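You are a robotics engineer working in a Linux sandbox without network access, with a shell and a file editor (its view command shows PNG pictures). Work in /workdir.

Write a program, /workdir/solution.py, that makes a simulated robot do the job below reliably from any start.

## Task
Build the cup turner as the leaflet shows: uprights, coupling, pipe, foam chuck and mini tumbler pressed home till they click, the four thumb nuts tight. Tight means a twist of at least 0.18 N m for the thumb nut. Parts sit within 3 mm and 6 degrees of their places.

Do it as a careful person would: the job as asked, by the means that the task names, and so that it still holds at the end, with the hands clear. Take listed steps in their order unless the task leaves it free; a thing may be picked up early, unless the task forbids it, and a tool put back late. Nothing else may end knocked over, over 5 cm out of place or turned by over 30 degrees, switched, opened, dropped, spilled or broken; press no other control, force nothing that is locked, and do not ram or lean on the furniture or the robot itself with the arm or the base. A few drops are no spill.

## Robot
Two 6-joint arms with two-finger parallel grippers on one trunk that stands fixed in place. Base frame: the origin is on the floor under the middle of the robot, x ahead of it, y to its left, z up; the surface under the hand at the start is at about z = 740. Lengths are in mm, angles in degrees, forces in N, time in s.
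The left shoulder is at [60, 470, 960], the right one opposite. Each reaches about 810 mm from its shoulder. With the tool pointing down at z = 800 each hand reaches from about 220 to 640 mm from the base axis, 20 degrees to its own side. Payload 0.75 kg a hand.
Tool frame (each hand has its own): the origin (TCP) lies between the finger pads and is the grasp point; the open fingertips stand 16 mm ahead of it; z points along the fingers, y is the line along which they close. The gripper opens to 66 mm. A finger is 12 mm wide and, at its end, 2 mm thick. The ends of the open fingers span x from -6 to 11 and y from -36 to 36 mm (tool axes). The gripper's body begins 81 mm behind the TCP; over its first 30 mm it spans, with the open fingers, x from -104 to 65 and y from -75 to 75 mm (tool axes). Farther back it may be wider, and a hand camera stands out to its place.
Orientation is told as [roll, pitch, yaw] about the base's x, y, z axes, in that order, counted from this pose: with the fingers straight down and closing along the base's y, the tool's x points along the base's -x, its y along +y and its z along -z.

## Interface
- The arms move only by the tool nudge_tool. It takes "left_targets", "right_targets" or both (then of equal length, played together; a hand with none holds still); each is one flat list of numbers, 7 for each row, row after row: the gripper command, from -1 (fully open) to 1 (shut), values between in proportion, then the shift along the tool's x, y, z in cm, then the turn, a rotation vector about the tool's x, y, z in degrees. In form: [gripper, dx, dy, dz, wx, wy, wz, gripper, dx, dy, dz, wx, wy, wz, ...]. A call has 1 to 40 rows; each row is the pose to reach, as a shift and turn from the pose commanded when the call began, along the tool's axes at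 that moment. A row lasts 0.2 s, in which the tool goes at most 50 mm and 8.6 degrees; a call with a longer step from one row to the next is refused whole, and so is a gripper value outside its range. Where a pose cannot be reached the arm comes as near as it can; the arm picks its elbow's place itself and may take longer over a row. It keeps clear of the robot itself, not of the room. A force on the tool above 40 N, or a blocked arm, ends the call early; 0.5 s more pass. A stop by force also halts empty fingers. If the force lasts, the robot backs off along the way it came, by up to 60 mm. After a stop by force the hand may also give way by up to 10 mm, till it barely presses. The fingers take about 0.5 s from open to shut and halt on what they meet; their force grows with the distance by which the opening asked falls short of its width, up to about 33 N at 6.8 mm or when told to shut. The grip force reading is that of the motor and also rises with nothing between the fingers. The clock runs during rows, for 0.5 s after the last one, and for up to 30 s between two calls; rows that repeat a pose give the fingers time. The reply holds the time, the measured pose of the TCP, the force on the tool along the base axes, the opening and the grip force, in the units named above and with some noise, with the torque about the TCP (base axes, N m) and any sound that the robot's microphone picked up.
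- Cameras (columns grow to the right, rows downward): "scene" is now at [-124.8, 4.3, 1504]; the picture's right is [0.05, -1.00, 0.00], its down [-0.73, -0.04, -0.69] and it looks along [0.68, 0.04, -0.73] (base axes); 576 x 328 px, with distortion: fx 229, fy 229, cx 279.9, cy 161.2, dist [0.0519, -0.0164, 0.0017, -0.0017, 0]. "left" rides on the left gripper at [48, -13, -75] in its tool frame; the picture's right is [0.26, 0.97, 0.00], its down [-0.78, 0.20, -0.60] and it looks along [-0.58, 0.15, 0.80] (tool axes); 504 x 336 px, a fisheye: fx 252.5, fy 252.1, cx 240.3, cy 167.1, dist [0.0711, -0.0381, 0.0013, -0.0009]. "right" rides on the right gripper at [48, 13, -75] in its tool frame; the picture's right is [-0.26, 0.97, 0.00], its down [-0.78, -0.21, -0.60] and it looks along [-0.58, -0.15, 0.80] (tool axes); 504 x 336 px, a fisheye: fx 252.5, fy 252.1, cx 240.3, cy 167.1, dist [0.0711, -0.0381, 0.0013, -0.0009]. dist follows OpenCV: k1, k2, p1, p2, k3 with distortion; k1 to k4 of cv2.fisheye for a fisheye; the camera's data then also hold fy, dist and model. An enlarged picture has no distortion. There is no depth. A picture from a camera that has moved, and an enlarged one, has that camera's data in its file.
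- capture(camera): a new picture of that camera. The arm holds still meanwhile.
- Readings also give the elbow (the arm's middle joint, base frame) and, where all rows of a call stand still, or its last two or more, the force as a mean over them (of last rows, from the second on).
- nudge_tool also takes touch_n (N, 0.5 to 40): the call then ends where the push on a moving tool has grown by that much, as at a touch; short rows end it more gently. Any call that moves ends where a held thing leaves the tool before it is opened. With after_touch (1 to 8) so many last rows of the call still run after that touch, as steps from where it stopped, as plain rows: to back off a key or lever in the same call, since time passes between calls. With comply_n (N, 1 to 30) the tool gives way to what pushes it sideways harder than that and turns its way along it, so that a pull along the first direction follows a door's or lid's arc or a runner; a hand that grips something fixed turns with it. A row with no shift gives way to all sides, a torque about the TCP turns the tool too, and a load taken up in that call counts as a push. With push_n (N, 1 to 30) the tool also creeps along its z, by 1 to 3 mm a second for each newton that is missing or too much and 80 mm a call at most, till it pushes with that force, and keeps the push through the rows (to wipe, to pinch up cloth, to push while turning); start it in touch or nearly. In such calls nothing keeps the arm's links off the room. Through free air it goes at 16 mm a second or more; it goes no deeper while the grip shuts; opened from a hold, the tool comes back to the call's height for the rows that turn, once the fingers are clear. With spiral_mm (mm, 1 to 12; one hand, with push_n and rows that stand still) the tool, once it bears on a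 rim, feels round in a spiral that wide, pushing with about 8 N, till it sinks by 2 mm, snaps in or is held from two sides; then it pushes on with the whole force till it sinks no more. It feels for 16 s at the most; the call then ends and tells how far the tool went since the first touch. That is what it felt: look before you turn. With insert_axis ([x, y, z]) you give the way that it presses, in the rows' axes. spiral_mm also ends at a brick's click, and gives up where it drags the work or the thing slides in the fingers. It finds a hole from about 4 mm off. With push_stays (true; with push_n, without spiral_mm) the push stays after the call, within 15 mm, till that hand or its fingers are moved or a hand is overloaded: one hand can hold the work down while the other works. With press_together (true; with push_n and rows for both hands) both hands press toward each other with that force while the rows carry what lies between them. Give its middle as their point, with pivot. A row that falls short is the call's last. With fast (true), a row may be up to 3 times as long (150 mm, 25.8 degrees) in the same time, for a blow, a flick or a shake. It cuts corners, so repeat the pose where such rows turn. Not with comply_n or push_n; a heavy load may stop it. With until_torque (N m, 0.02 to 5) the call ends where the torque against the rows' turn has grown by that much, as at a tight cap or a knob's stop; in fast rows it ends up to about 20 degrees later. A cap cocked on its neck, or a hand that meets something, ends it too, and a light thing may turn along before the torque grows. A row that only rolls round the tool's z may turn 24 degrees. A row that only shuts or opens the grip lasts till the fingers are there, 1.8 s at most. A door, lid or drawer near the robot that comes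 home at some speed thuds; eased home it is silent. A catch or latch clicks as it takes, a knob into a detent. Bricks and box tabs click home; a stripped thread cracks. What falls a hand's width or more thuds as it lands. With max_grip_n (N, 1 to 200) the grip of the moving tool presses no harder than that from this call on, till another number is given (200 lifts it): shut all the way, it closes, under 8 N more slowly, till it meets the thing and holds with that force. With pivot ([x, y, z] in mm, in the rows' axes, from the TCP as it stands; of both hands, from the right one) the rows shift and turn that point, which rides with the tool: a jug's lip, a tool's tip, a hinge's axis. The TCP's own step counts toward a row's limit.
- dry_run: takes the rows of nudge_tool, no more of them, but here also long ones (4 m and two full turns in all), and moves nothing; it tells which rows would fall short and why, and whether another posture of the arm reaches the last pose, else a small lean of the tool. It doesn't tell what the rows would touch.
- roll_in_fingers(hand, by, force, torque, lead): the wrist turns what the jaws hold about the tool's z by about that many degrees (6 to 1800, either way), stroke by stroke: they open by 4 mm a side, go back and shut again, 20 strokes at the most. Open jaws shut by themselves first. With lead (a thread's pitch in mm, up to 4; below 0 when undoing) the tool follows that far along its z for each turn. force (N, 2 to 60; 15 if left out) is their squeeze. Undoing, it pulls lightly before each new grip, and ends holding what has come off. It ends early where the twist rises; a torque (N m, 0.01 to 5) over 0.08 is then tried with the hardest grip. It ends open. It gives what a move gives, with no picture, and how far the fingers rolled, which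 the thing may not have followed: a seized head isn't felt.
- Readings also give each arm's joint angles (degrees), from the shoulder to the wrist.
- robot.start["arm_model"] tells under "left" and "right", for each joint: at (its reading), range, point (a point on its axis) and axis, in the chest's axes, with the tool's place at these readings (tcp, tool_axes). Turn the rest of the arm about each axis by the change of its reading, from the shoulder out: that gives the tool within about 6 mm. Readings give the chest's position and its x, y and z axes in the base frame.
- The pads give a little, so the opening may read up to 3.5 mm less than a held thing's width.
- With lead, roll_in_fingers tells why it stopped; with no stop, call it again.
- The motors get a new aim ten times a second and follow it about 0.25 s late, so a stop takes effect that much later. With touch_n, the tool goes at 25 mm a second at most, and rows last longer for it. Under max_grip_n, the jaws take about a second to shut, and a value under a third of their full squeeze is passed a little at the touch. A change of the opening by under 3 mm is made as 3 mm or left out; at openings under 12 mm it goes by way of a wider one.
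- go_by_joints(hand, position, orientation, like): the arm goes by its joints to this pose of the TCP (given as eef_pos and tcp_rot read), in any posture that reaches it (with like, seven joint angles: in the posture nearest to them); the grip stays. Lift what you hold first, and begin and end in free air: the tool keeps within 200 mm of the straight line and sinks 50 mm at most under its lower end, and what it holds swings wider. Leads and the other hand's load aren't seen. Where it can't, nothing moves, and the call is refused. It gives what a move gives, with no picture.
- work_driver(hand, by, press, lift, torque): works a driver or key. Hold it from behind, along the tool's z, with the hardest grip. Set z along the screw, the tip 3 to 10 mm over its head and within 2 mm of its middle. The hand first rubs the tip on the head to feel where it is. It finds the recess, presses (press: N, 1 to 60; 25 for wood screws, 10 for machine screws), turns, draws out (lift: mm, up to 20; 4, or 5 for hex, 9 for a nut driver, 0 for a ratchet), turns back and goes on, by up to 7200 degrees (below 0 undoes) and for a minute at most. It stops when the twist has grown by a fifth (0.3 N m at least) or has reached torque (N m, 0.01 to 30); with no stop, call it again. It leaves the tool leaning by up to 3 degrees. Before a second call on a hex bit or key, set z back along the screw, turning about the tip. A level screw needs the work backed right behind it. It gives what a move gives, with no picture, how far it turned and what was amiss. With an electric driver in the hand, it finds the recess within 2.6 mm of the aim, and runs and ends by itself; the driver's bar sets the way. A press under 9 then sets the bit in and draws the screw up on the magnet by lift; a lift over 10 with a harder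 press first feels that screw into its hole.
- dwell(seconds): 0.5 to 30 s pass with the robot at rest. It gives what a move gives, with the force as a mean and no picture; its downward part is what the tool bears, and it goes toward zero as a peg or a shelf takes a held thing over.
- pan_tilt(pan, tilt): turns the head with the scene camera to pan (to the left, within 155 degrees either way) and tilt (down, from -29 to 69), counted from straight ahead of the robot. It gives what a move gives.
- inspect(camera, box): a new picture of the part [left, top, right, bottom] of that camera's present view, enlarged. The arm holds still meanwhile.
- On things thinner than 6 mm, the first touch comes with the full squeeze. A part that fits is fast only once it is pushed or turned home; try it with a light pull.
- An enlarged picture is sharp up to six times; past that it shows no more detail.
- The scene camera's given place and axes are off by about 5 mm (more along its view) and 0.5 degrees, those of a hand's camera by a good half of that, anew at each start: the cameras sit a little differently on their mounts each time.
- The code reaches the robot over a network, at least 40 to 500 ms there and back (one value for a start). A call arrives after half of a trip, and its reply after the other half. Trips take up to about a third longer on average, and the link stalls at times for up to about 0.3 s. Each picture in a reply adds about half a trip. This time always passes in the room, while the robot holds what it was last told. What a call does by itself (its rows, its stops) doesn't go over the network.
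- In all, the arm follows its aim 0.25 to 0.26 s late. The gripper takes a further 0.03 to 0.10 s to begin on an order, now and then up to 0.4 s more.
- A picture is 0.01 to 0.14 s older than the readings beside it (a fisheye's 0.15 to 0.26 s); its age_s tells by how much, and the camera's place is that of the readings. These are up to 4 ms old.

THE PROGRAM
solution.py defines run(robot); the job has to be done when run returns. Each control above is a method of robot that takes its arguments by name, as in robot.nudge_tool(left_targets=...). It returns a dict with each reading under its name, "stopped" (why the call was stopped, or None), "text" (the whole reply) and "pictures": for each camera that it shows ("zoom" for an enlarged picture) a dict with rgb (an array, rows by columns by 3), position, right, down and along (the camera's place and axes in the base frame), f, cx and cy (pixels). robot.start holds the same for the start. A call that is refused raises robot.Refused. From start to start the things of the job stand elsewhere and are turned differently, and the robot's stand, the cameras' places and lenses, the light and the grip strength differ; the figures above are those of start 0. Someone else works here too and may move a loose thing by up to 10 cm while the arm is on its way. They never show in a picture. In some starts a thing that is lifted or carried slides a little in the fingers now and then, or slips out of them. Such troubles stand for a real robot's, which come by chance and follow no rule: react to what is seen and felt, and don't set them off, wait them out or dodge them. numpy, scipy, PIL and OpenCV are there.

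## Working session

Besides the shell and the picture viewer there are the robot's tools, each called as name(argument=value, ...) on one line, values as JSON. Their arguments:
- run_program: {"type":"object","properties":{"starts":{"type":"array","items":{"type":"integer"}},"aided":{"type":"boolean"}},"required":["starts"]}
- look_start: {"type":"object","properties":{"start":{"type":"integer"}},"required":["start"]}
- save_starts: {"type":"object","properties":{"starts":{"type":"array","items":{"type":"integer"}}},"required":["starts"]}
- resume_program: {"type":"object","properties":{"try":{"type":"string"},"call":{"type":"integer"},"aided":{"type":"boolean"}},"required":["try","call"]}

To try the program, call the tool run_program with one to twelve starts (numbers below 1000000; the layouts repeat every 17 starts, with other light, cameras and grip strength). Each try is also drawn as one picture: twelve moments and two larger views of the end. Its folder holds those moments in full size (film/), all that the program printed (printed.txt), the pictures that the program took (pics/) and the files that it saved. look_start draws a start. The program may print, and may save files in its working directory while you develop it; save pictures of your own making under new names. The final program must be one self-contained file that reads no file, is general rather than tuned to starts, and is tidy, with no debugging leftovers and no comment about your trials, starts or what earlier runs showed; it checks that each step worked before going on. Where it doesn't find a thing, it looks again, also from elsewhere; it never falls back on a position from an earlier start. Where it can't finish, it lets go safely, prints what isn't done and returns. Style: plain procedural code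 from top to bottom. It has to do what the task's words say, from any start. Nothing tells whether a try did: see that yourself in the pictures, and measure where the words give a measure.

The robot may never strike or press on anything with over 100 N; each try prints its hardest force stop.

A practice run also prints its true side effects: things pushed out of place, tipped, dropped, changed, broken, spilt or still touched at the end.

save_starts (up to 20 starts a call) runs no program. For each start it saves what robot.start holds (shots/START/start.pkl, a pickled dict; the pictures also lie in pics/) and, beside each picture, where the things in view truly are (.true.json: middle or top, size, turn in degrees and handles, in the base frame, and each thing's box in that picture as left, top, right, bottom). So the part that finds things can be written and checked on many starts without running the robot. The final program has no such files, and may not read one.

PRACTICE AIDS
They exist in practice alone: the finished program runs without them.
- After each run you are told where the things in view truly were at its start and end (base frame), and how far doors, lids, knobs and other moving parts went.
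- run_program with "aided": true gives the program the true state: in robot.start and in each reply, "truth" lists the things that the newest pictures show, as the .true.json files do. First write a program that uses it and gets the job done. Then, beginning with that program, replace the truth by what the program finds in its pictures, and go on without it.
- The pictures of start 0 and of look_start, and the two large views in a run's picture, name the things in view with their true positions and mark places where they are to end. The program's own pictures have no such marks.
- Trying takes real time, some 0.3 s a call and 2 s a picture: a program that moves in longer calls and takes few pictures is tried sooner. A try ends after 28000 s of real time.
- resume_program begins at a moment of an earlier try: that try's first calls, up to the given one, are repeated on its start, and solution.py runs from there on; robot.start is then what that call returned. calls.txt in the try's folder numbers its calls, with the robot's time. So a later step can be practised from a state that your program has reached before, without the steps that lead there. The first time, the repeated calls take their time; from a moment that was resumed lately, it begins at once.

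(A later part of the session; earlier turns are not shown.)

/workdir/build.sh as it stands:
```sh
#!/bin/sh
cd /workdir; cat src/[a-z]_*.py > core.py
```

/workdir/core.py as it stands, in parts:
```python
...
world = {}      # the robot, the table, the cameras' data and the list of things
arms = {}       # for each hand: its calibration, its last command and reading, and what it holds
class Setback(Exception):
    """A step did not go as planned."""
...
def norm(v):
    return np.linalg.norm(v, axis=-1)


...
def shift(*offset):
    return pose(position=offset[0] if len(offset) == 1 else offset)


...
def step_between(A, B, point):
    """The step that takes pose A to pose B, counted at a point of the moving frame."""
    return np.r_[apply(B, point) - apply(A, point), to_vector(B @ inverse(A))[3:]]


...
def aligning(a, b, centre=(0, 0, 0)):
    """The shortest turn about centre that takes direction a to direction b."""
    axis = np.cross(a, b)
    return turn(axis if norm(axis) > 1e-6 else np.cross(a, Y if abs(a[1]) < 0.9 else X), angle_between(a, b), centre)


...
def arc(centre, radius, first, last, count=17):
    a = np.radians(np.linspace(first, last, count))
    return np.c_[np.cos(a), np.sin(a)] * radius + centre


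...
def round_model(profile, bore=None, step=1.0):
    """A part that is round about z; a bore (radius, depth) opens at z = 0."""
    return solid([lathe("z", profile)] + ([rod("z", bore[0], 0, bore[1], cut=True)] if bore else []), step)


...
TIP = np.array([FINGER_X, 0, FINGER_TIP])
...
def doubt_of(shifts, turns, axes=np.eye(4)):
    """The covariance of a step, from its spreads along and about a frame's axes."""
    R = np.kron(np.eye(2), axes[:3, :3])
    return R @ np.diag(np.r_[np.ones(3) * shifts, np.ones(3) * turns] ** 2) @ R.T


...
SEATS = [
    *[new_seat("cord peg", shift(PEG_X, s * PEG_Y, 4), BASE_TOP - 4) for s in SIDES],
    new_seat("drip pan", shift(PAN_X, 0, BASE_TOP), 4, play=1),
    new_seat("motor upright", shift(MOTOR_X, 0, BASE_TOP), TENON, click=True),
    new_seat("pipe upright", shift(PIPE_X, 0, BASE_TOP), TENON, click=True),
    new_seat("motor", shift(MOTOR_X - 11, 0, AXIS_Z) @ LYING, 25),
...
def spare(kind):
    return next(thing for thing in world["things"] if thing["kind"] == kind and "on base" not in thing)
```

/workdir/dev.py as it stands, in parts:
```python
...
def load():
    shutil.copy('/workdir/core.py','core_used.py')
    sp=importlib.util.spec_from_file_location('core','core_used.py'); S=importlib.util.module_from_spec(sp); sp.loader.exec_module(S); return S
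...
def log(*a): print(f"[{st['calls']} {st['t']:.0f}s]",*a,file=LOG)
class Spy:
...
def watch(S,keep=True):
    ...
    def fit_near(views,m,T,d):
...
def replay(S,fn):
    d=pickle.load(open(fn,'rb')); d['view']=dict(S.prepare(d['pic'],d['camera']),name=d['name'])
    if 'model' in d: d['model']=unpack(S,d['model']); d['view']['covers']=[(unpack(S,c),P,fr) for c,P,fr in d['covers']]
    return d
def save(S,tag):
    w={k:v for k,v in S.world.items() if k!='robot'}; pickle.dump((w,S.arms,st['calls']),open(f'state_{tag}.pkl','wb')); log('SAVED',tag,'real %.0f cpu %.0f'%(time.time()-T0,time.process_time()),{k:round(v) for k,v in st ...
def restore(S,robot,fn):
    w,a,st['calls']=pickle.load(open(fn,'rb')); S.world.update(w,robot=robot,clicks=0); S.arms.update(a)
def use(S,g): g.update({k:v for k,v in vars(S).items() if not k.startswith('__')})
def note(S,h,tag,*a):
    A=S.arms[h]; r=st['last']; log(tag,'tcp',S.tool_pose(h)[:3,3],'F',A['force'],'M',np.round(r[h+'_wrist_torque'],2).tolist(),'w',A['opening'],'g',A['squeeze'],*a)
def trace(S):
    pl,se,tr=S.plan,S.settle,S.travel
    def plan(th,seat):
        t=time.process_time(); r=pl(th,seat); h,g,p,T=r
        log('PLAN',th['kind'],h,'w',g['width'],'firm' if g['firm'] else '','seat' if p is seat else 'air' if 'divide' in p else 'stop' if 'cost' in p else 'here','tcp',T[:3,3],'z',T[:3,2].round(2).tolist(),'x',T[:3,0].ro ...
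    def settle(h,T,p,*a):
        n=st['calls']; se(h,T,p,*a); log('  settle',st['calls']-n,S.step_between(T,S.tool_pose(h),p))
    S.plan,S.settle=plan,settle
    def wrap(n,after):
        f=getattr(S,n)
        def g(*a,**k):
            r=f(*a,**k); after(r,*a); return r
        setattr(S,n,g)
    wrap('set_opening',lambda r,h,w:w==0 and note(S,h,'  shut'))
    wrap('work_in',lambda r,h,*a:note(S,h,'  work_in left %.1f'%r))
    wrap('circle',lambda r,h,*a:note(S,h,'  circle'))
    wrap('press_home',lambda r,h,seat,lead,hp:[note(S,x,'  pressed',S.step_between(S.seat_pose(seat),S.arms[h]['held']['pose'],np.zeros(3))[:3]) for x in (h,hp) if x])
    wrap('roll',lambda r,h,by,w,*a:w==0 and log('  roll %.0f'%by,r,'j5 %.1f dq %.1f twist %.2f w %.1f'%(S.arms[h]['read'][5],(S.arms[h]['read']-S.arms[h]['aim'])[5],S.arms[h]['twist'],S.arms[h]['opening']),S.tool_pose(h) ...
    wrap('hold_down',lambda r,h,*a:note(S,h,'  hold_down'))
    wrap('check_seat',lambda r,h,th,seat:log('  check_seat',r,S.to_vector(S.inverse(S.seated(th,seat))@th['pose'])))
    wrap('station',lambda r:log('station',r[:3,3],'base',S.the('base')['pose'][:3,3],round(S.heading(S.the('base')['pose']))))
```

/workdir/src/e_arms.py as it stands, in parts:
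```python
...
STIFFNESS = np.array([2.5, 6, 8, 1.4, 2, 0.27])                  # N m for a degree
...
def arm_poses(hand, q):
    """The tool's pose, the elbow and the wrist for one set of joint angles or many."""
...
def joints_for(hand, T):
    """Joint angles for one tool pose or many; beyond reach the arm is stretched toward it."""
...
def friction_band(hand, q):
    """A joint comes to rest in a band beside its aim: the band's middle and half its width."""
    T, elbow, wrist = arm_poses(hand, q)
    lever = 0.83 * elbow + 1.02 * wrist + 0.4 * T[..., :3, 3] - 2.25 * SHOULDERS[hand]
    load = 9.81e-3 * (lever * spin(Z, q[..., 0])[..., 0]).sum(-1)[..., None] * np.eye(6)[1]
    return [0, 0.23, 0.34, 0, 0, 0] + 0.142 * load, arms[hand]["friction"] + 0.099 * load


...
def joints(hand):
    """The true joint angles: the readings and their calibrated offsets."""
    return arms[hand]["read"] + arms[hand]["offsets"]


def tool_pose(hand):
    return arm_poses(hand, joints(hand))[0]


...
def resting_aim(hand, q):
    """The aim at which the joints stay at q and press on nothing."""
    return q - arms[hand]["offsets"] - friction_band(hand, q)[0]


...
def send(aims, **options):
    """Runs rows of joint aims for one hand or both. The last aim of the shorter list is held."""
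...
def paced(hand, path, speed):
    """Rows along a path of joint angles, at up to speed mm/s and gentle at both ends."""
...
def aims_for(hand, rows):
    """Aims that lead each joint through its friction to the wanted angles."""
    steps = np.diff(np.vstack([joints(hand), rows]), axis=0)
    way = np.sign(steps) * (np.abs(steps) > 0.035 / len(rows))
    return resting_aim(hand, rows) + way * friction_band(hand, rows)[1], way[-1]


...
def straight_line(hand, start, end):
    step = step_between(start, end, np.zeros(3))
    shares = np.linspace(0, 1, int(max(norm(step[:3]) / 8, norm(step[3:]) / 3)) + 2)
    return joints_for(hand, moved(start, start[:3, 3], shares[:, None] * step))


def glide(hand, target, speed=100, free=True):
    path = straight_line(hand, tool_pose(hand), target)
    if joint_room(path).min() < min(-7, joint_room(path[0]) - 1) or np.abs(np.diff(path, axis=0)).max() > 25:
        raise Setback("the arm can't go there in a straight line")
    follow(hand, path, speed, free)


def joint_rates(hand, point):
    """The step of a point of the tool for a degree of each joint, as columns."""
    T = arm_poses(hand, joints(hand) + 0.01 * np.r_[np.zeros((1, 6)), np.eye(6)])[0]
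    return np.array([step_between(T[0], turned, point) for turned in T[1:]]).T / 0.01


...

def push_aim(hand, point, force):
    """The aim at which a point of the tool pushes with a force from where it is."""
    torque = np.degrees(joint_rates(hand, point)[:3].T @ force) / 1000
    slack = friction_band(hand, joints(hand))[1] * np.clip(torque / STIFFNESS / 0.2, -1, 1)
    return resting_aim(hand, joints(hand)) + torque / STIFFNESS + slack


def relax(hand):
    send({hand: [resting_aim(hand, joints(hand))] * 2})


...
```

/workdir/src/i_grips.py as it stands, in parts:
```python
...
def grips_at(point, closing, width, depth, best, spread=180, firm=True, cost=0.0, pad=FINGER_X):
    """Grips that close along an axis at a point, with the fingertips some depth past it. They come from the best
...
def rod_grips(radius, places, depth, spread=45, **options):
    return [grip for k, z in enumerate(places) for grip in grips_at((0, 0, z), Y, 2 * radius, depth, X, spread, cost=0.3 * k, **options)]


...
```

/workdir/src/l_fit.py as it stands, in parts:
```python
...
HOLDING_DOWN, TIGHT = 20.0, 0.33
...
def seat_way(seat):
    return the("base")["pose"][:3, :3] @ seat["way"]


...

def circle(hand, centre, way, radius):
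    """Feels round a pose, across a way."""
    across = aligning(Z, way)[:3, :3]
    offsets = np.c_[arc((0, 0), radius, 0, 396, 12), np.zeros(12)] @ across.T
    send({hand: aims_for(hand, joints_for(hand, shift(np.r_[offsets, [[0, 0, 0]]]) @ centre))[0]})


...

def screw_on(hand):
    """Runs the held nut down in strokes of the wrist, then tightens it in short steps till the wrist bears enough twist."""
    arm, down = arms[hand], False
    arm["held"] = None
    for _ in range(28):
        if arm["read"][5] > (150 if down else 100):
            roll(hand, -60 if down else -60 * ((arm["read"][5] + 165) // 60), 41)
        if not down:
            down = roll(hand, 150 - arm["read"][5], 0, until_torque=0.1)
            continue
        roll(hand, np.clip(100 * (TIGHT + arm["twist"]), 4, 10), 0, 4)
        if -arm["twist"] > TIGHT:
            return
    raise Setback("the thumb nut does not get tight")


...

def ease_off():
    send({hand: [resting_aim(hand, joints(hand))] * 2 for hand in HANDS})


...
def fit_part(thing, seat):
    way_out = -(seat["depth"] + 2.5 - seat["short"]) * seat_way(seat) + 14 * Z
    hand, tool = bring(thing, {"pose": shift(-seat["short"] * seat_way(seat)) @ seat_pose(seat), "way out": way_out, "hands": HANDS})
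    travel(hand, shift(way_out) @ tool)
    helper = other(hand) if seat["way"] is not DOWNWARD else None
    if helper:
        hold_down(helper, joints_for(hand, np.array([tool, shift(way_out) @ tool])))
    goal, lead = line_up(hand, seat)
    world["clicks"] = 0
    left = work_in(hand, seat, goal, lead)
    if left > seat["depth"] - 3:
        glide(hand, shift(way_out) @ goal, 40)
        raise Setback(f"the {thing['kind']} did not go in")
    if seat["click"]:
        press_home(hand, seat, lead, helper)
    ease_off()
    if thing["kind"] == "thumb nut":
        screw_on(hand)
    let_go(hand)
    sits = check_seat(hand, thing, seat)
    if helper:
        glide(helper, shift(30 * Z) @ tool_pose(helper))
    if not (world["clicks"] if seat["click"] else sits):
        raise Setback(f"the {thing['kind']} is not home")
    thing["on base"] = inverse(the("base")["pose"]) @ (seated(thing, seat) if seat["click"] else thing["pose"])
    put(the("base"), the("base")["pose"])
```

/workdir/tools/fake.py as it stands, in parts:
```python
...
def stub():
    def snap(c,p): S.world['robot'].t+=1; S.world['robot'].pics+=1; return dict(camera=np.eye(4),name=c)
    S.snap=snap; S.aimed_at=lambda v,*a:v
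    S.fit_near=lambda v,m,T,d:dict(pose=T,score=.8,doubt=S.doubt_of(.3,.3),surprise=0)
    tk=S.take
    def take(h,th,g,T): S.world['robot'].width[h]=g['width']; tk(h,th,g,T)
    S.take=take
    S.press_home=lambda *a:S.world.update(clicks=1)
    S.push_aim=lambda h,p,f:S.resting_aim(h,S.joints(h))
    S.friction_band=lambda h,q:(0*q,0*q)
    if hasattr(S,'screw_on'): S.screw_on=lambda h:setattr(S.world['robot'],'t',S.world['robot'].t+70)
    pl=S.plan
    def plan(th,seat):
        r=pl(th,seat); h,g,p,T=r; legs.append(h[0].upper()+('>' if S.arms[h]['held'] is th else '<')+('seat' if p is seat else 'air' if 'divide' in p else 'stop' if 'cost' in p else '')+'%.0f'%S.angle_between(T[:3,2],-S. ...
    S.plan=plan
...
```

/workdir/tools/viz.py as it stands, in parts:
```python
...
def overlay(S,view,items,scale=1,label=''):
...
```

View /tmp/m.png

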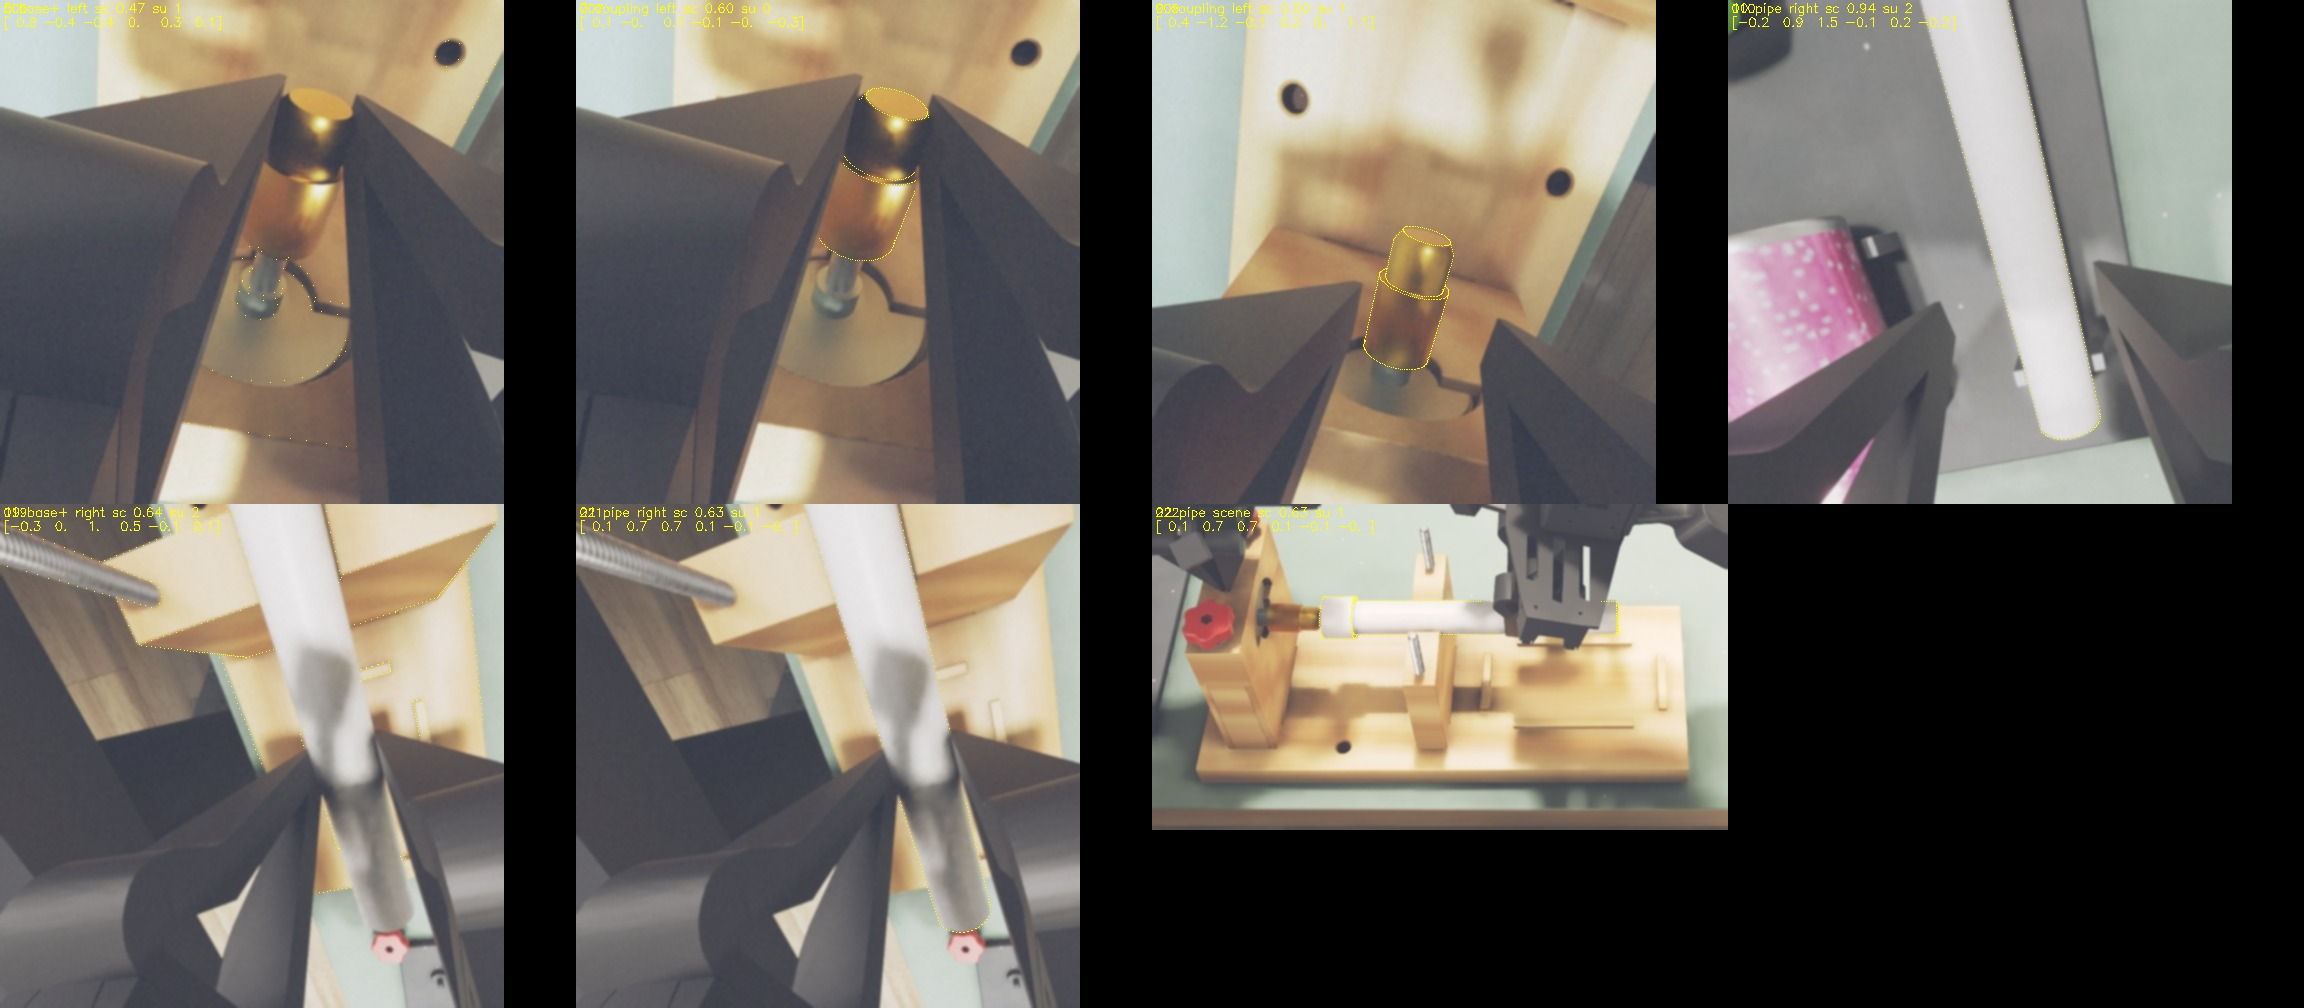

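```bash
cd /workdir; cat > /tmp/e.py <<'EOF'
import sys; sys.path.insert(0,'/tmp'); from ed import *
cut('src/e_arms.py','def push_aim(','def relax(','''def strain(hand, point, force):
    """How far the joints' aims must lead for a point of the tool to push with a force."""
    return np.degrees(joint_rates(hand, point)[:3].T @ force) / 1000 / STIFFNESS


def push_aim(hand, point, force):
    """The aim at which a point of the tool pushes with a force from where it is."""
    lead = strain(hand, point, force)
    return resting_aim(hand, joints(hand)) + lead + friction_band(hand, joints(hand))[1] * np.clip(lead / 0.2, -1, 1)


''')
cut('src/l_fit.py','def circle(','def screw_on(','''def push_through(hand, path, lead, force, helper):
    """Goes through rows of joint angles while the leading point pushes with a force. A helping hand pushes back."""
    aims = aims_for(hand, path)[0] + strain(hand, lead, force)
    aims = {hand: np.vstack([aims, aims[-1]])}
    if helper and force.any():
        aims[helper] = [push_aim(helper, TIP, -0.7 * force - HOLDING_DOWN * Z)]
    send(aims)


def work_in(hand, seat, goal, lead, helper):
    """Goes along the seat's way in short steps till the part is down or clicks. Where it is held up, it pushes harder,
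    and at the mouth it feels round. Gives the distance left."""
    way, force = seat_way(seat), 0
    end, most = (-2, 28) if seat["click"] else (seat["short"], 8)
    left = step_between(tool_pose(hand), goal, lead)[:3] @ way
    world["clicks"] = 0
    while left > end and force <= most and not world["clicks"]:
        stride = 5 if left > seat["depth"] - 5 else 10
        target = shift(-max(left - stride, min(end - 3, left - 2)) * way) @ goal
        push_through(hand, paced(hand, straight_line(hand, tool_pose(hand), target), 30), lead, force * way, helper)
        before, left = left, step_between(tool_pose(hand), goal, lead)[:3] @ way
        if before - left < 1 + 2 * (stride == 10):
            force += 4
            if left > max(seat["depth"] - 5, end) and force <= 16:
                ring = np.c_[arc((0, 0), min(1 + force / 4, 4), 0, 396, 12), np.zeros(12)] @ aligning(Z, way)[:3, :3].T
                push_through(hand, joints_for(hand, shift(np.r_[ring, [0 * way]] + (1 - left) * way) @ goal), lead, force * way, helper)
                left = step_between(tool_pose(hand), goal, lead)[:3] @ way
    return left


''')
cut('src/l_fit.py','''    world["clicks"] = 0
    left = work_in(hand, seat, goal, lead)
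''','''    ease_off()
    if thing''','''    left = work_in(hand, seat, goal, lead, helper)
    if left > seat["depth"] - 3 and not world["clicks"]:
        ease_off()
        glide(hand, shift(way_out) @ goal, 40)
        raise Setback(f"the {thing['kind']} did not go in")
''')
sub('src/i_grips.py','''    return [grip for k, z in enumerate(places) for grip in grips_at((0, 0, z), Y, 2 * radius, depth, X, spread, cost=0.3 * k, **options)]
''','''    """Grips across a round part. Those from which the hand's camera faces its open end are better."""
    return [dict(grip, cost=grip["cost"] + 0.3 * k + 3 * (grip["tool"][2, 0] < 0))
            for k, z in enumerate(places) for grip in grips_at((0, 0, z), Y, 2 * radius, depth, X, spread, **options)]
''')
sub('dev.py',"    wrap('circle',lambda r,h,*a:note(S,h,'  circle'))\n","")
cut('dev.py',"    wrap('press_home'","    wrap('roll'","""    def pushed(r,h,path,lead,force,hp):
        log('  push n%d f%.0f'%(len(path),S.norm(force)),'miss',S.step_between(S.arm_poses(h,path[-1])[0],S.tool_pose(h),lead),'tcp',S.tool_pose(h)[:3,3],'F',S.arms[h]['force'],*(('help',S.tool_pose(hp)[:3,3],S.arms[hp]['force']) if hp else ()))
    wrap('push_through',pushed)
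""")
sub('tools/fake.py',"    S.press_home=lambda *a:S.world.update(clicks=1)\n","""    wi=S.work_in
    def work_in(h,seat,*a): r=wi(h,seat,*a); S.world.update(clicks=1); return r
    S.work_in=work_in
""")
EOF
python3 /tmp/e.py; ./build.sh
cat > solution.py <<'EOF'
import sys; sys.path.insert(0,'/workdir')
import dev,pickle,traceback; from dev import log,np
def run(robot):
    S=dev.load(); dev.watch(S); dev.trace(S); robot=dev.Spy(robot); dev.restore(S,robot,'/workdir/runs/025_start0/state_11.pkl'); dev.use(S,globals())
    try:
        for k in (12,13):
            seat=SEATS[k]; log('=====',k,seat['kind']); S.fit_part(spare(seat['kind']),seat); dev.save(S,k)
    except Exception: log(traceback.format_exc()); dev.save(S,'fail')
EOF
```

```text
(no output)
```

resume_program(try="025_start0", call=467)

```text
start 0: the program ran to its end; ended at 1155 s after 60 calls; force stops 1, the hardest at 40 N; side effects: kit pipe is still touched; picture: runs/026_start0/film.png
truly, at the start (base frame, mm): turner base middle [481.0, 73.0, 753.0], turned -114.0 degrees; motor clamp middle [390.0, 530.0, 764.0], turned -31.0 degrees; thick washer middle [308.0, 497.0, 760.0], turned 91.0 degrees; thick washer middle [309.0, 443.0, 760.0], turned 91.0 degrees; pipe clamp middle [401.0, 426.0, 760.0], turned -89.0 degrees; thick washer middle [310.0, 389.0, 760.0], turned 91.0 degrees; thick washer middle [311.0, 335.0, 760.0], turned 91.0 degrees; gear motor middle [523.0, 351.0, 777.0], turned -180.0 degrees; drip pan middle [406.0, -212.0, 758.0], turned -95.0 degrees; cord peg middle [396.0, -317.0, 786.0], turned 85.0 degrees; cord peg middle [393.0, -353.0, 786.0], turned 85.0 degrees; motor upright middle [520.0, 500.0, 823.0], turned -89.0 degrees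; thumb nut middle [340.0, -174.0, 762.0], turned 85.0 degrees; thumb nut middle [306.0, -130.0, 749.0], turned 86.0 degrees; pipe upright middle [521.0, 428.0, 816.0], turned -89.0 degrees; thumb nut middle [330.0, -282.0, 762.0], turned 85.0 degrees
truly, at the end (base frame, mm): turner base middle [327.0, 101.0, 753.0], turned -90.0 degrees; motor clamp middle [325.0, 225.0, 859.0], turned -90.0 degrees; thick washer middle [365.0, 225.0, 879.0], turned 92.0 degrees; thick washer middle [287.0, 226.0, 878.0], turned 94.0 degrees; pipe clamp middle [401.0, 426.0, 760.0], turned -89.0 degrees; thick washer middle [310.0, 389.0, 760.0], turned 91.0 degrees; thick washer middle [311.0, 335.0, 760.0], turned 91.0 degrees; gear motor middle [326.0, 215.0, 840.0], turned 15.0 degrees; drip pan middle [406.0, -212.0, 758.0], turned -95.0 degrees; cord peg middle [396.0, -317.0, 786.0], turned 85.0 degrees; motor upright middle [326.0, 226.0, 820.0], turned -90.0 degrees; thumb nut middle [286.0, 226.0, 888.0], turned 37.0 degrees; thumb nut middle [306.0, -130.0, 749.0], turned 86.0 degrees; pipe upright middle [325.0, 108.0, 814.0], turned -90.0 degrees; thumb nut middle [366.0, 226.0, 888.0], turned 122.0 degrees; brass coupling middle [326.0, 191.0, 839.0], turned 170.0 degrees
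```

```bash
cd /workdir; cat runs/026_start0/log.txt | cut -c1-200
```

```text
[467 0s] ===== 12 pipe
[467 0s] PLAN pipe right w 21.4 firm here tcp [ 562.7 -317.8  780.6] z [0.26, -0.02, -0.97] x [-0.09, -1.0, -0.01] 0.3s
[470 1044s]   #1 pipe right sc 0.89 su 0 [ 0.8  0.3  0.  -0.5  0.1 -0.2] 0.2s
[471 1047s]   settle 1 [-0.8 -0.6 -1.4 -0.1  0.4 -0. ]
[472 1049s]   settle 0 [ 0.6 -0.2 -0.6 -0.1 -0.   0.1]
[473 1050s]   shut tcp [ 563.7 -317.6  780.5] F [ 0.2 -0.2  0. ] M [0.06, -0.08, -0.02] w 19.8 g 33.6
[474 1053s] PLAN pipe right w 21.4 firm seat tcp [325.7  47.2 849. ] z [0.26, 0.0, -0.97] x [0.01, -1.0, -0.0] 0.4s
[479 1067s]   hold_down tcp [327.6 221.7 893.7] F [ 3.9 -3.2 23.4] M [0.05, 0.13, 0.08] w 1.7 g 0.0
[480 1067s]   #2 base+ right sc 0.56 su 1 [ 1.6  0.3 -0.6  0.  -0.1 -0.1] 0.3s
[481 1067s]   #3 base+ scene sc 0.52 su 1 [-1.3  0.1 -0.2  0.1  0.1 -0. ] 0.3s
[481 1067s]   #5 pipe right+scene sc 0.62 su 3 [-0.4 -1.5  0.9 -0.2  0.   0.3] 0.4s
[488 1081s]   settle 7 [ 0.1  0.4  1.1  0.3 -0.4 -0.2]
[489 1081s]   #6 base+ right sc 0.67 su 0 [-0.3  1.  -0.6  0.  -0.1  0.1] 0.5s
[490 1081s]   #7 base+ scene sc 0.53 su 1 [-1.2 -0.5 -0.2 -0.   0.2 -0.2] 0.4s
[490 1081s]   #9 pipe right+scene sc 0.57 su 0 [-0.2 -0.2  0.7  0.3  0.  -0. ] 0.4s
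[490 1081s]   #11 pipe right+scene sc 0.57 su 0 [-0.2 -0.2  0.8  0.3  0.  -0. ] 0.5s
[498 1098s]   settle 8 [ 0.4 -1.9  0.8  0.6 -0.2 -0.2]
[499 1098s]   #12 base+ right sc 0.65 su 0 [-0.4 -0.5 -0.7 -0.  -0.1 -0.1] 0.5s
[500 1098s]   #13 base+ scene sc 0.53 su 0 [-1.  -0.  -0.2  0.1  0.1  0. ] 0.3s
[500 1098s]   #15 pipe right+scene sc 0.57 su 1 [-0.1 -0.1  1.   1.2  0.   0.1] 0.4s
[500 1098s]   #17 pipe right+scene sc 0.57 su 0 [-0.1 -0.1  1.   1.2  0.   0.2] 0.6s
[509 1116s]   settle 9 [-0.4 -2.7  0.7  2.  -0.2  0.5]
[510 1116s]   #18 base+ right sc 0.67 su 0 [ 0.   0.7 -0.6 -0.  -0.1 -0. ] 0.3s
[511 1116s]   #19 base+ scene sc 0.54 su 1 [-1.3 -0.4 -0.3  0.   0.1 -0. ] 0.3s
[511 1116s]   #21 pipe right+scene sc 0.60 su 4 [-0.4  0.2  2.3  3.2  0.1  0.7] 0.4s
[511 1116s]   #23 pipe right+scene sc 0.60 su 1 [-0.4  0.3  2.2  3.3  0.1  0.7] 0.5s
[515 1126s]   settle 3 [ 0.  -0.6 -0.1  0.3 -0.1  0.2]
[516 1128s]   push n2 f0 miss [-0.6 -2.3 -0.8 -0.3  0.2  0.2] tcp [326.6  39.5 847.5] F [ -3.3 -13.1   1.3] help [326.6 222.7 893.9] [ 2.1 -1.8 21.1]
[517 1129s]   push n2 f0 miss [ 1.2 -4.2 -3.6 -0.8  0.2 -0.1] tcp [327.8  40.4 845.9] F [ -4.9 -15.9   1.7] help [326.7 222.8 893.9] [ 2.4 -2.  20.2]
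[518 1133s]   push n13 f4 miss [-1.4 -1.  -4.9 -0.5  0.1 -0. ] tcp [325.4  40.3 843.9] F [ 3.6  4.  -3.5] help [326.6 222.5 894. ] [ 3.   1.6 24.9]
[519 1135s]   push n3 f4 miss [-0.5 -4.8 -6.4 -1.2  0.1  0.1] tcp [326.6  40.6 844.1] F [ -4.4 -19.4  -0.7] help [326.6 222.7 893.9] [ 4.4  2.1 24.6]
[520 1138s]   push n13 f8 miss [-1.7 -0.9 -4.6 -0.3 -0.   0.1] tcp [325.3  40.6 843.8] F [ 5.7  6.9 -2.3] help [326.5 222.5 894. ] [ 0.8  6.1 24.5]
[521 1140s]   push n3 f8 miss [-0.4 -4.6 -8.3 -1.4  0.4  0.4] tcp [327.3  41.2 842.6] F [ -2.2 -18.    1.7] help [326.6 222.8 893.8] [ 3.   6.5 27. ]
[522 1144s]   push n13 f12 miss [-1.  -0.2 -4.8 -0.1 -0.  -0.1] tcp [325.5  41.8 843.1] F [ 6.   1.7 -1.9] help [326.5 222.5 894. ] [ 2.1  8.5 24.6]
[523 1146s]   push n3 f12 miss [-0.3 -4.1 -9.  -1.   0.1  0.1] tcp [326.7  42.8 841. ] F [ -3.3 -28.7  -0.8] help [326.5 222.7 893.9] [ 3.6  8.  25.5]
[524 1150s]   push n13 f16 miss [-0.5 -0.2 -9.2 -0.4 -0.1 -0.2] tcp [325.8  43.6 839.4] F [ 5.1 -7.  -3.6] help [326.3 222.5 894. ] [ 3.3 10.2 27.4]
[525 1152s]   push n3 f16 miss [ -0.4  -4.2 -11.1  -1.2   0.2   0.2] tcp [326.9  44.5 839.4] F [ -3.6 -32.   -2.3] help [326.4 222.8 893.9] [ 2.9  9.6 26.5]
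[526 1154s]   push n3 f20 miss [ 0.8 -4.3 -6.6 -1.2  0.2 -0. ] tcp [327.6  45.2 843.9] F [ -1.4 -34.4  -5.9] help [326.2 223.  893.9] [ 2.8 13.4 26.2]
[527 1155s]   >> nudge_tool stopped in row 3 (right hand): the force on the tool passed its limit at 40 N (the readings are from after the stop); the commanded pose is now the measured one ['stopped i
[527 1155s] Traceback (most recent call last):
  File "solution.py", line 7, in run
    seat=SEATS[k]; log('=====',k,seat['kind']); S.fit_part(spare(seat['kind']),seat); dev.save(S,k)
                                                ~~~~~~~~~~^^^^^^^^^^^^^^^^^^^^^^^^^^
  File "/workdir/runs/026_start0/core_used.py", line 1757, in fit_part
    left = work_in(hand, seat, goal, lead, helper)
  File "/workdir/dev.py", line 76, in g
    r=f(*a,**k); after(r,*a); return r
  File "/workdir/runs/026_start0/core_used.py", line 1684, in work_in
    push_through(hand, paced(hand, straight_line(hand, tool_pose(hand), target), 30), lead, force * way, helper)
    ~~~~~~~~~~~~^^^^^^^^^^^^^^^^^^^^^^^^^^^^^^^^^^^^^^^^^^^^^^^^^^^^^^^^^^^^^^^^^^^^^^^^^^^^^^^^^^^^^^^^^^^^^^^^
  File "/workdir/dev.py", line 76, in g
    r=f(*a,**k); after(r,*a); return r
  File "/workdir/runs/026_start0/core_used.py", line 1671, in push_through
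    send(aims)
    ~~~~^^^^^^
  File "/workdir/runs/026_start0/core_used.py", line 618, in send
    raise Setback(f"the move was stopped: {reply['stopped']}")
core.Setback: the move was stopped: stopped in row 3 (right hand): the force on the tool passed its limit at 40 N (the readings are from after the stop); the commanded pose is now the measured one

[527 1155s] SAVED fail real 458 cpu 10 {'real_nudge_tool': 294, 'n_nudge_tool': 51, 'real_inspect': 33, 'n_inspect': 9}
```

```bash
cd /workdir; grep -oh '"name": "\(turner pipe\|foam chuck\|mini tumbler\)"[^}]*' shots/1/pics/000_scene.true.json; python3 - <<'EOF'
import pickle,cv2,numpy as np
ims=[]
for k in (5,9,15,21):
    a=cv2.imread(f'runs/026_start0/ov/{k:03d}.jpg'); ims.append(cv2.resize(a[60:190,80:330],None,fx=3,fy=3,interpolation=cv2.INTER_CUBIC))
top=np.vstack([np.hstack(ims[:2]),np.hstack(ims[2:])])
b=np.hstack([cv2.imread(f'runs/026_start0/ov/{k:03d}.jpg')[:,:500] for k in (4,8,20)])
cv2.imwrite('/tmp/m.png',np.vstack([top,b]))
EOF
```

```text
(no output)
```

View /tmp/m.png

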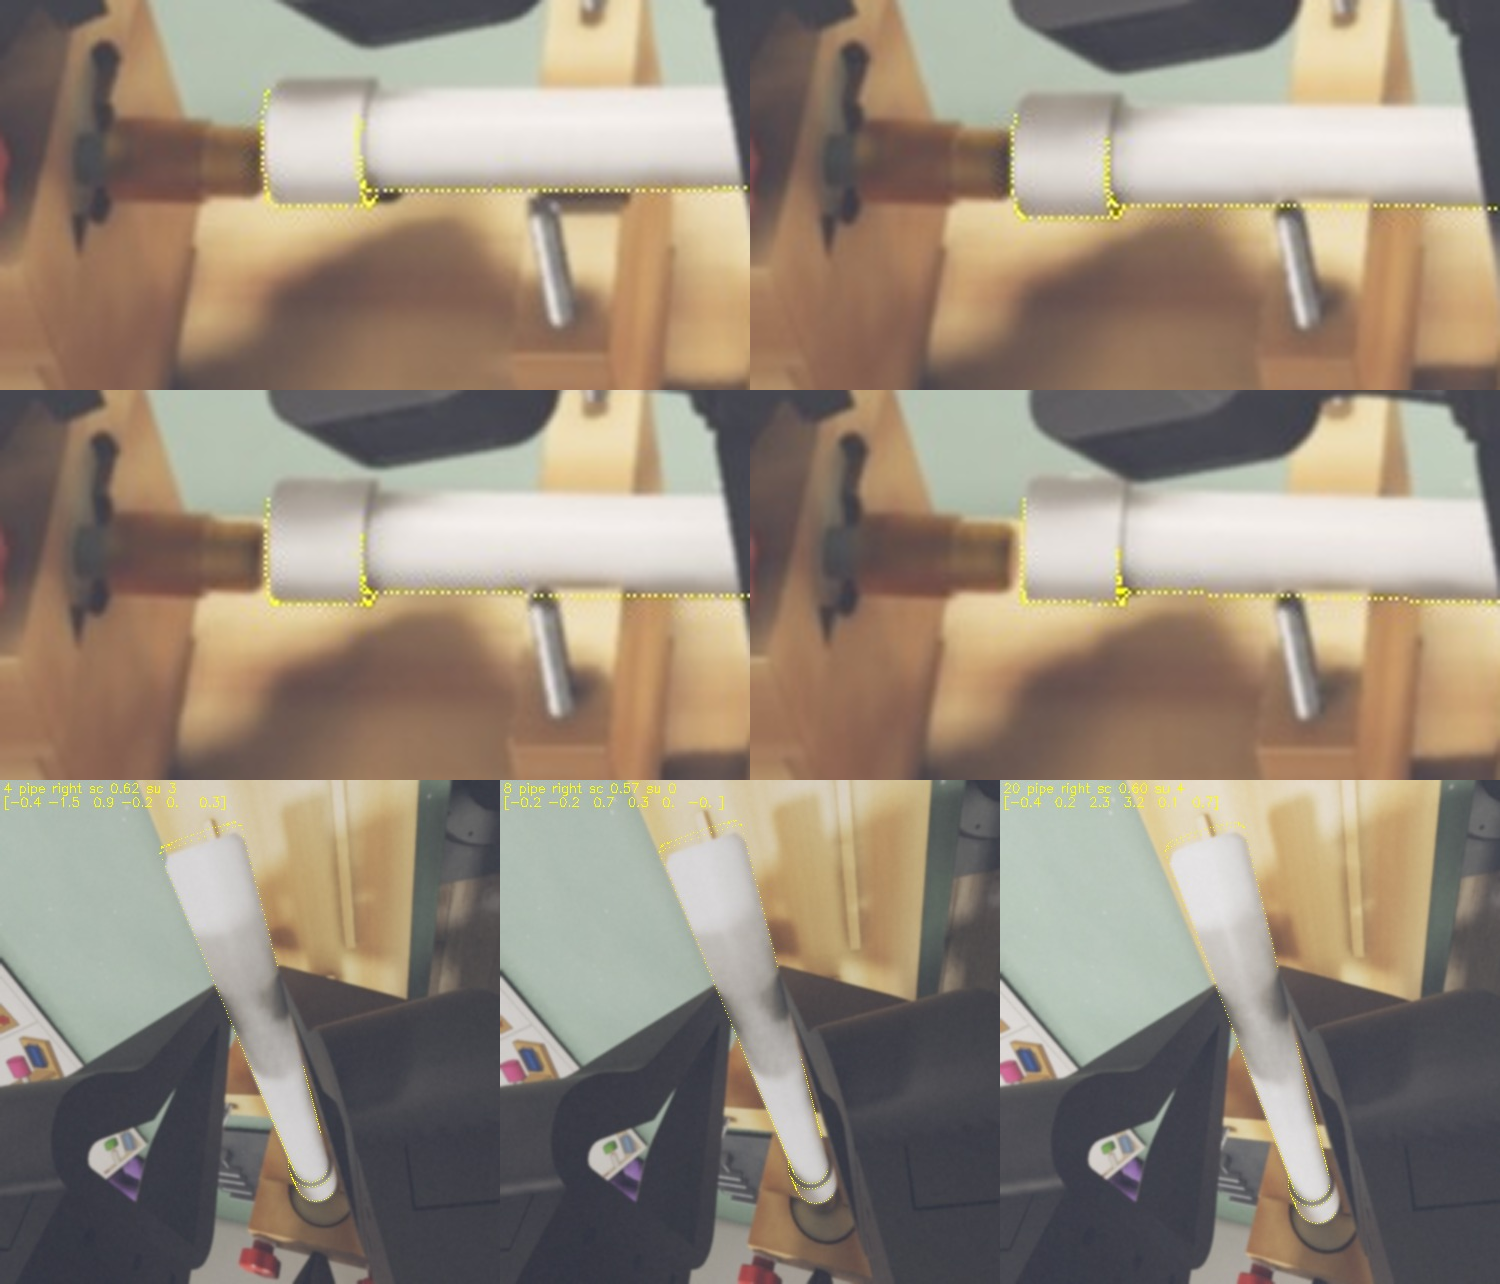

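```bash
cd /workdir; grep -rhoE '"name": "[a-z ]*(pipe|chuck|tumbler)", [^}]*' shots/*/pics/*.true.json | cut -c1-170 | sort | uniq | awk '{k=$2$3; if(c[k]++<3) print}'; python3 - <<'EOF'
import pickle,glob
seen={}
for f in glob.glob('/workdir/runs/00[458]*/data.pkl'):
    D=pickle.load(open(f,'rb'))
    def walk(o):
        if isinstance(o,dict):
            if 'size' in o and 'name' in o and 'centre' in o: seen.setdefault(o['name'],o)
            else:
                for v in o.values(): walk(v)
        elif isinstance(o,(list,tuple)):
            for v in o: walk(v)
    walk(D)
for v in seen.values(): print(v)
EOF
```

```text
{'name': 'turner base', 'centre': [483.0, 56.0, 753.0], 'size': [320.0, 130.0, 26.0], 'yaw': -151.0, 'tilt': 0, 'foot_top_z': [740.0, 766.0]}
{'name': 'motor clamp', 'centre': [439.0, 528.0, 764.0], 'size': [32.0, 100.0, 36.0], 'yaw': 140.0, 'tilt': 7, 'foot_top_z': [740.0, 788.0]}
{'name': 'thick washer', 'centre': [373.0, 491.0, 760.0], 'size': [17.0, 16.0, 3.0], 'yaw': 90.0, 'tilt': 0, 'foot_top_z': [759.0, 762.0]}
{'name': 'pipe clamp', 'centre': [454.0, 434.0, 760.0], 'size': [20.0, 100.0, 22.0], 'yaw': 104.0, 'tilt': 0, 'foot_top_z': [749.0, 771.0]}
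{'name': 'gear motor', 'centre': [585.0, 341.0, 777.0], 'size': [50.0, 50.0, 42.0], 'yaw': 1.0, 'tilt': 90, 'foot_top_z': [752.0, 802.0]}
{'name': 'drip pan', 'centre': [455.0, -212.0, 758.0], 'size': [110.0, 56.0, 18.0], 'yaw': -90.0, 'tilt': 0, 'foot_top_z': [749.0, 767.0]}
{'name': 'cord peg', 'centre': [456.0, -318.0, 786.0], 'size': [8.0, 8.0, 70.0], 'yaw': 90.0, 'tilt': 0, 'foot_top_z': [751.0, 821.0]}
{'name': 'motor upright', 'centre': [578.0, 612.0, 756.0], 'size': [32.0, 100.0, 149.0], 'yaw': 88.0, 'tilt': 90, 'foot_top_z': [740.0, 772.0]}
{'name': 'thumb nut', 'centre': [343.0, -192.0, 749.0], 'size': [27.0, 31.0, 16.0], 'yaw': 31.0, 'tilt': 11, 'foot_top_z': [738.0, 761.0]}
{'name': 'pipe upright', 'centre': [585.0, 418.0, 816.0], 'size': [20.0, 100.0, 135.0], 'yaw': -90.0, 'tilt': 0, 'foot_top_z': [749.0, 884.0]}
{'name': 'brass coupling', 'centre': [565.0, 392.0, 770.0], 'size': [18.0, 18.0, 32.0], 'yaw': 179.0, 'tilt': 90, 'foot_top_z': [761.0, 779.0]}
```

```bash
cd /workdir; python3 - <<'EOF'
import dev,core as S,pickle,numpy as np,viz,cv2
ims=[]
for a,b in (('026_start0/ov/004','026_start0/ov/005'),('026_start0/ov/008','026_start0/ov/009'),('025_start0/ov/021','025_start0/ov/022')):
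  ds=[dev.replay(S,f'runs/{k}.pkl') for k in (a,b)]
  for L in (180,181,182,183,184,185,186):
    m=S.round_model([(0, 13.3), (19.5, 13.3), (19.5, 10.7), (L-2, 10.7), (L, 9.2)], (8, L), 1.5)
    f=S.fit_near([d['view'] for d in ds],m,ds[0]['fit']['pose'],S.doubt_of(1,.5)); print(L,'%.3f'%f['score'],S.step_between(ds[0]['fit']['pose'],f['pose'],np.zeros(3)))
    if L==182: ims+=[viz.overlay(S,d['view'],[(m,f['pose'])],1,'') for d in ds]
cv2.imwrite('/tmp/m.png',np.hstack([cv2.resize(ims[0][20:180,110:300],None,fx=3,fy=3),cv2.resize(ims[4][300:460,320:480],None,fx=3,fy=3),cv2.resize(ims[5][40:200,120:500],None,fx=3,fy=3)]))
EOF
```

```text
180 0.543 [-0.1 -0.3  0.1 -0.  -0.   0. ]
181 0.542 [-0.1 -0.3  0.1 -0.  -0.   0. ]
182 0.586 [-0.5 -2.   0.8  0.2 -0.   0.2]
183 0.594 [-0.3 -1.   0.4  0.1  0.   0.1]
184 0.616 [-0.  -0.1 -0.  -0.1  0.  -0. ]
185 0.632 [-0.1 -0.5  0.2  0.   0.   0. ]
186 0.631 [-0. -0. -0. -0. -0. -0.]
180 0.502 [-0.  -0.1  0.  -0.   0.  -0. ]
181 0.500 [-0.  -0.1  0.  -0.   0.  -0. ]
182 0.521 [-0.5 -1.8  0.7  0.2  0.   0.1]
183 0.531 [-0.2 -0.8  0.3  0.1  0.   0.1]
184 0.571 [ 0.1  0.1 -0.1 -0.1  0.  -0. ]
185 0.582 [-0.  -0.1  0.  -0.   0.  -0. ]
186 0.572 [ 0.1  0.2 -0.1 -0.   0.  -0. ]
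180 0.527 [-0.1 -0.2  0.  -0.2 -0.   0.1]
181 0.521 [-0.1 -0.2  0.  -0.2 -0.   0.1]
182 0.519 [-0.1 -0.2 -0.  -0.2 -0.   0.1]
183 0.589 [-0.1 -2.8 -0.  -0.2 -0.   0.1]
184 0.608 [-0.1 -1.9  0.  -0.2 -0.   0.1]
185 0.628 [-0.1 -0.9  0.  -0.2 -0.   0.1]
186 0.629 [-0.1  0.  -0.  -0.2 -0.   0.1]
```

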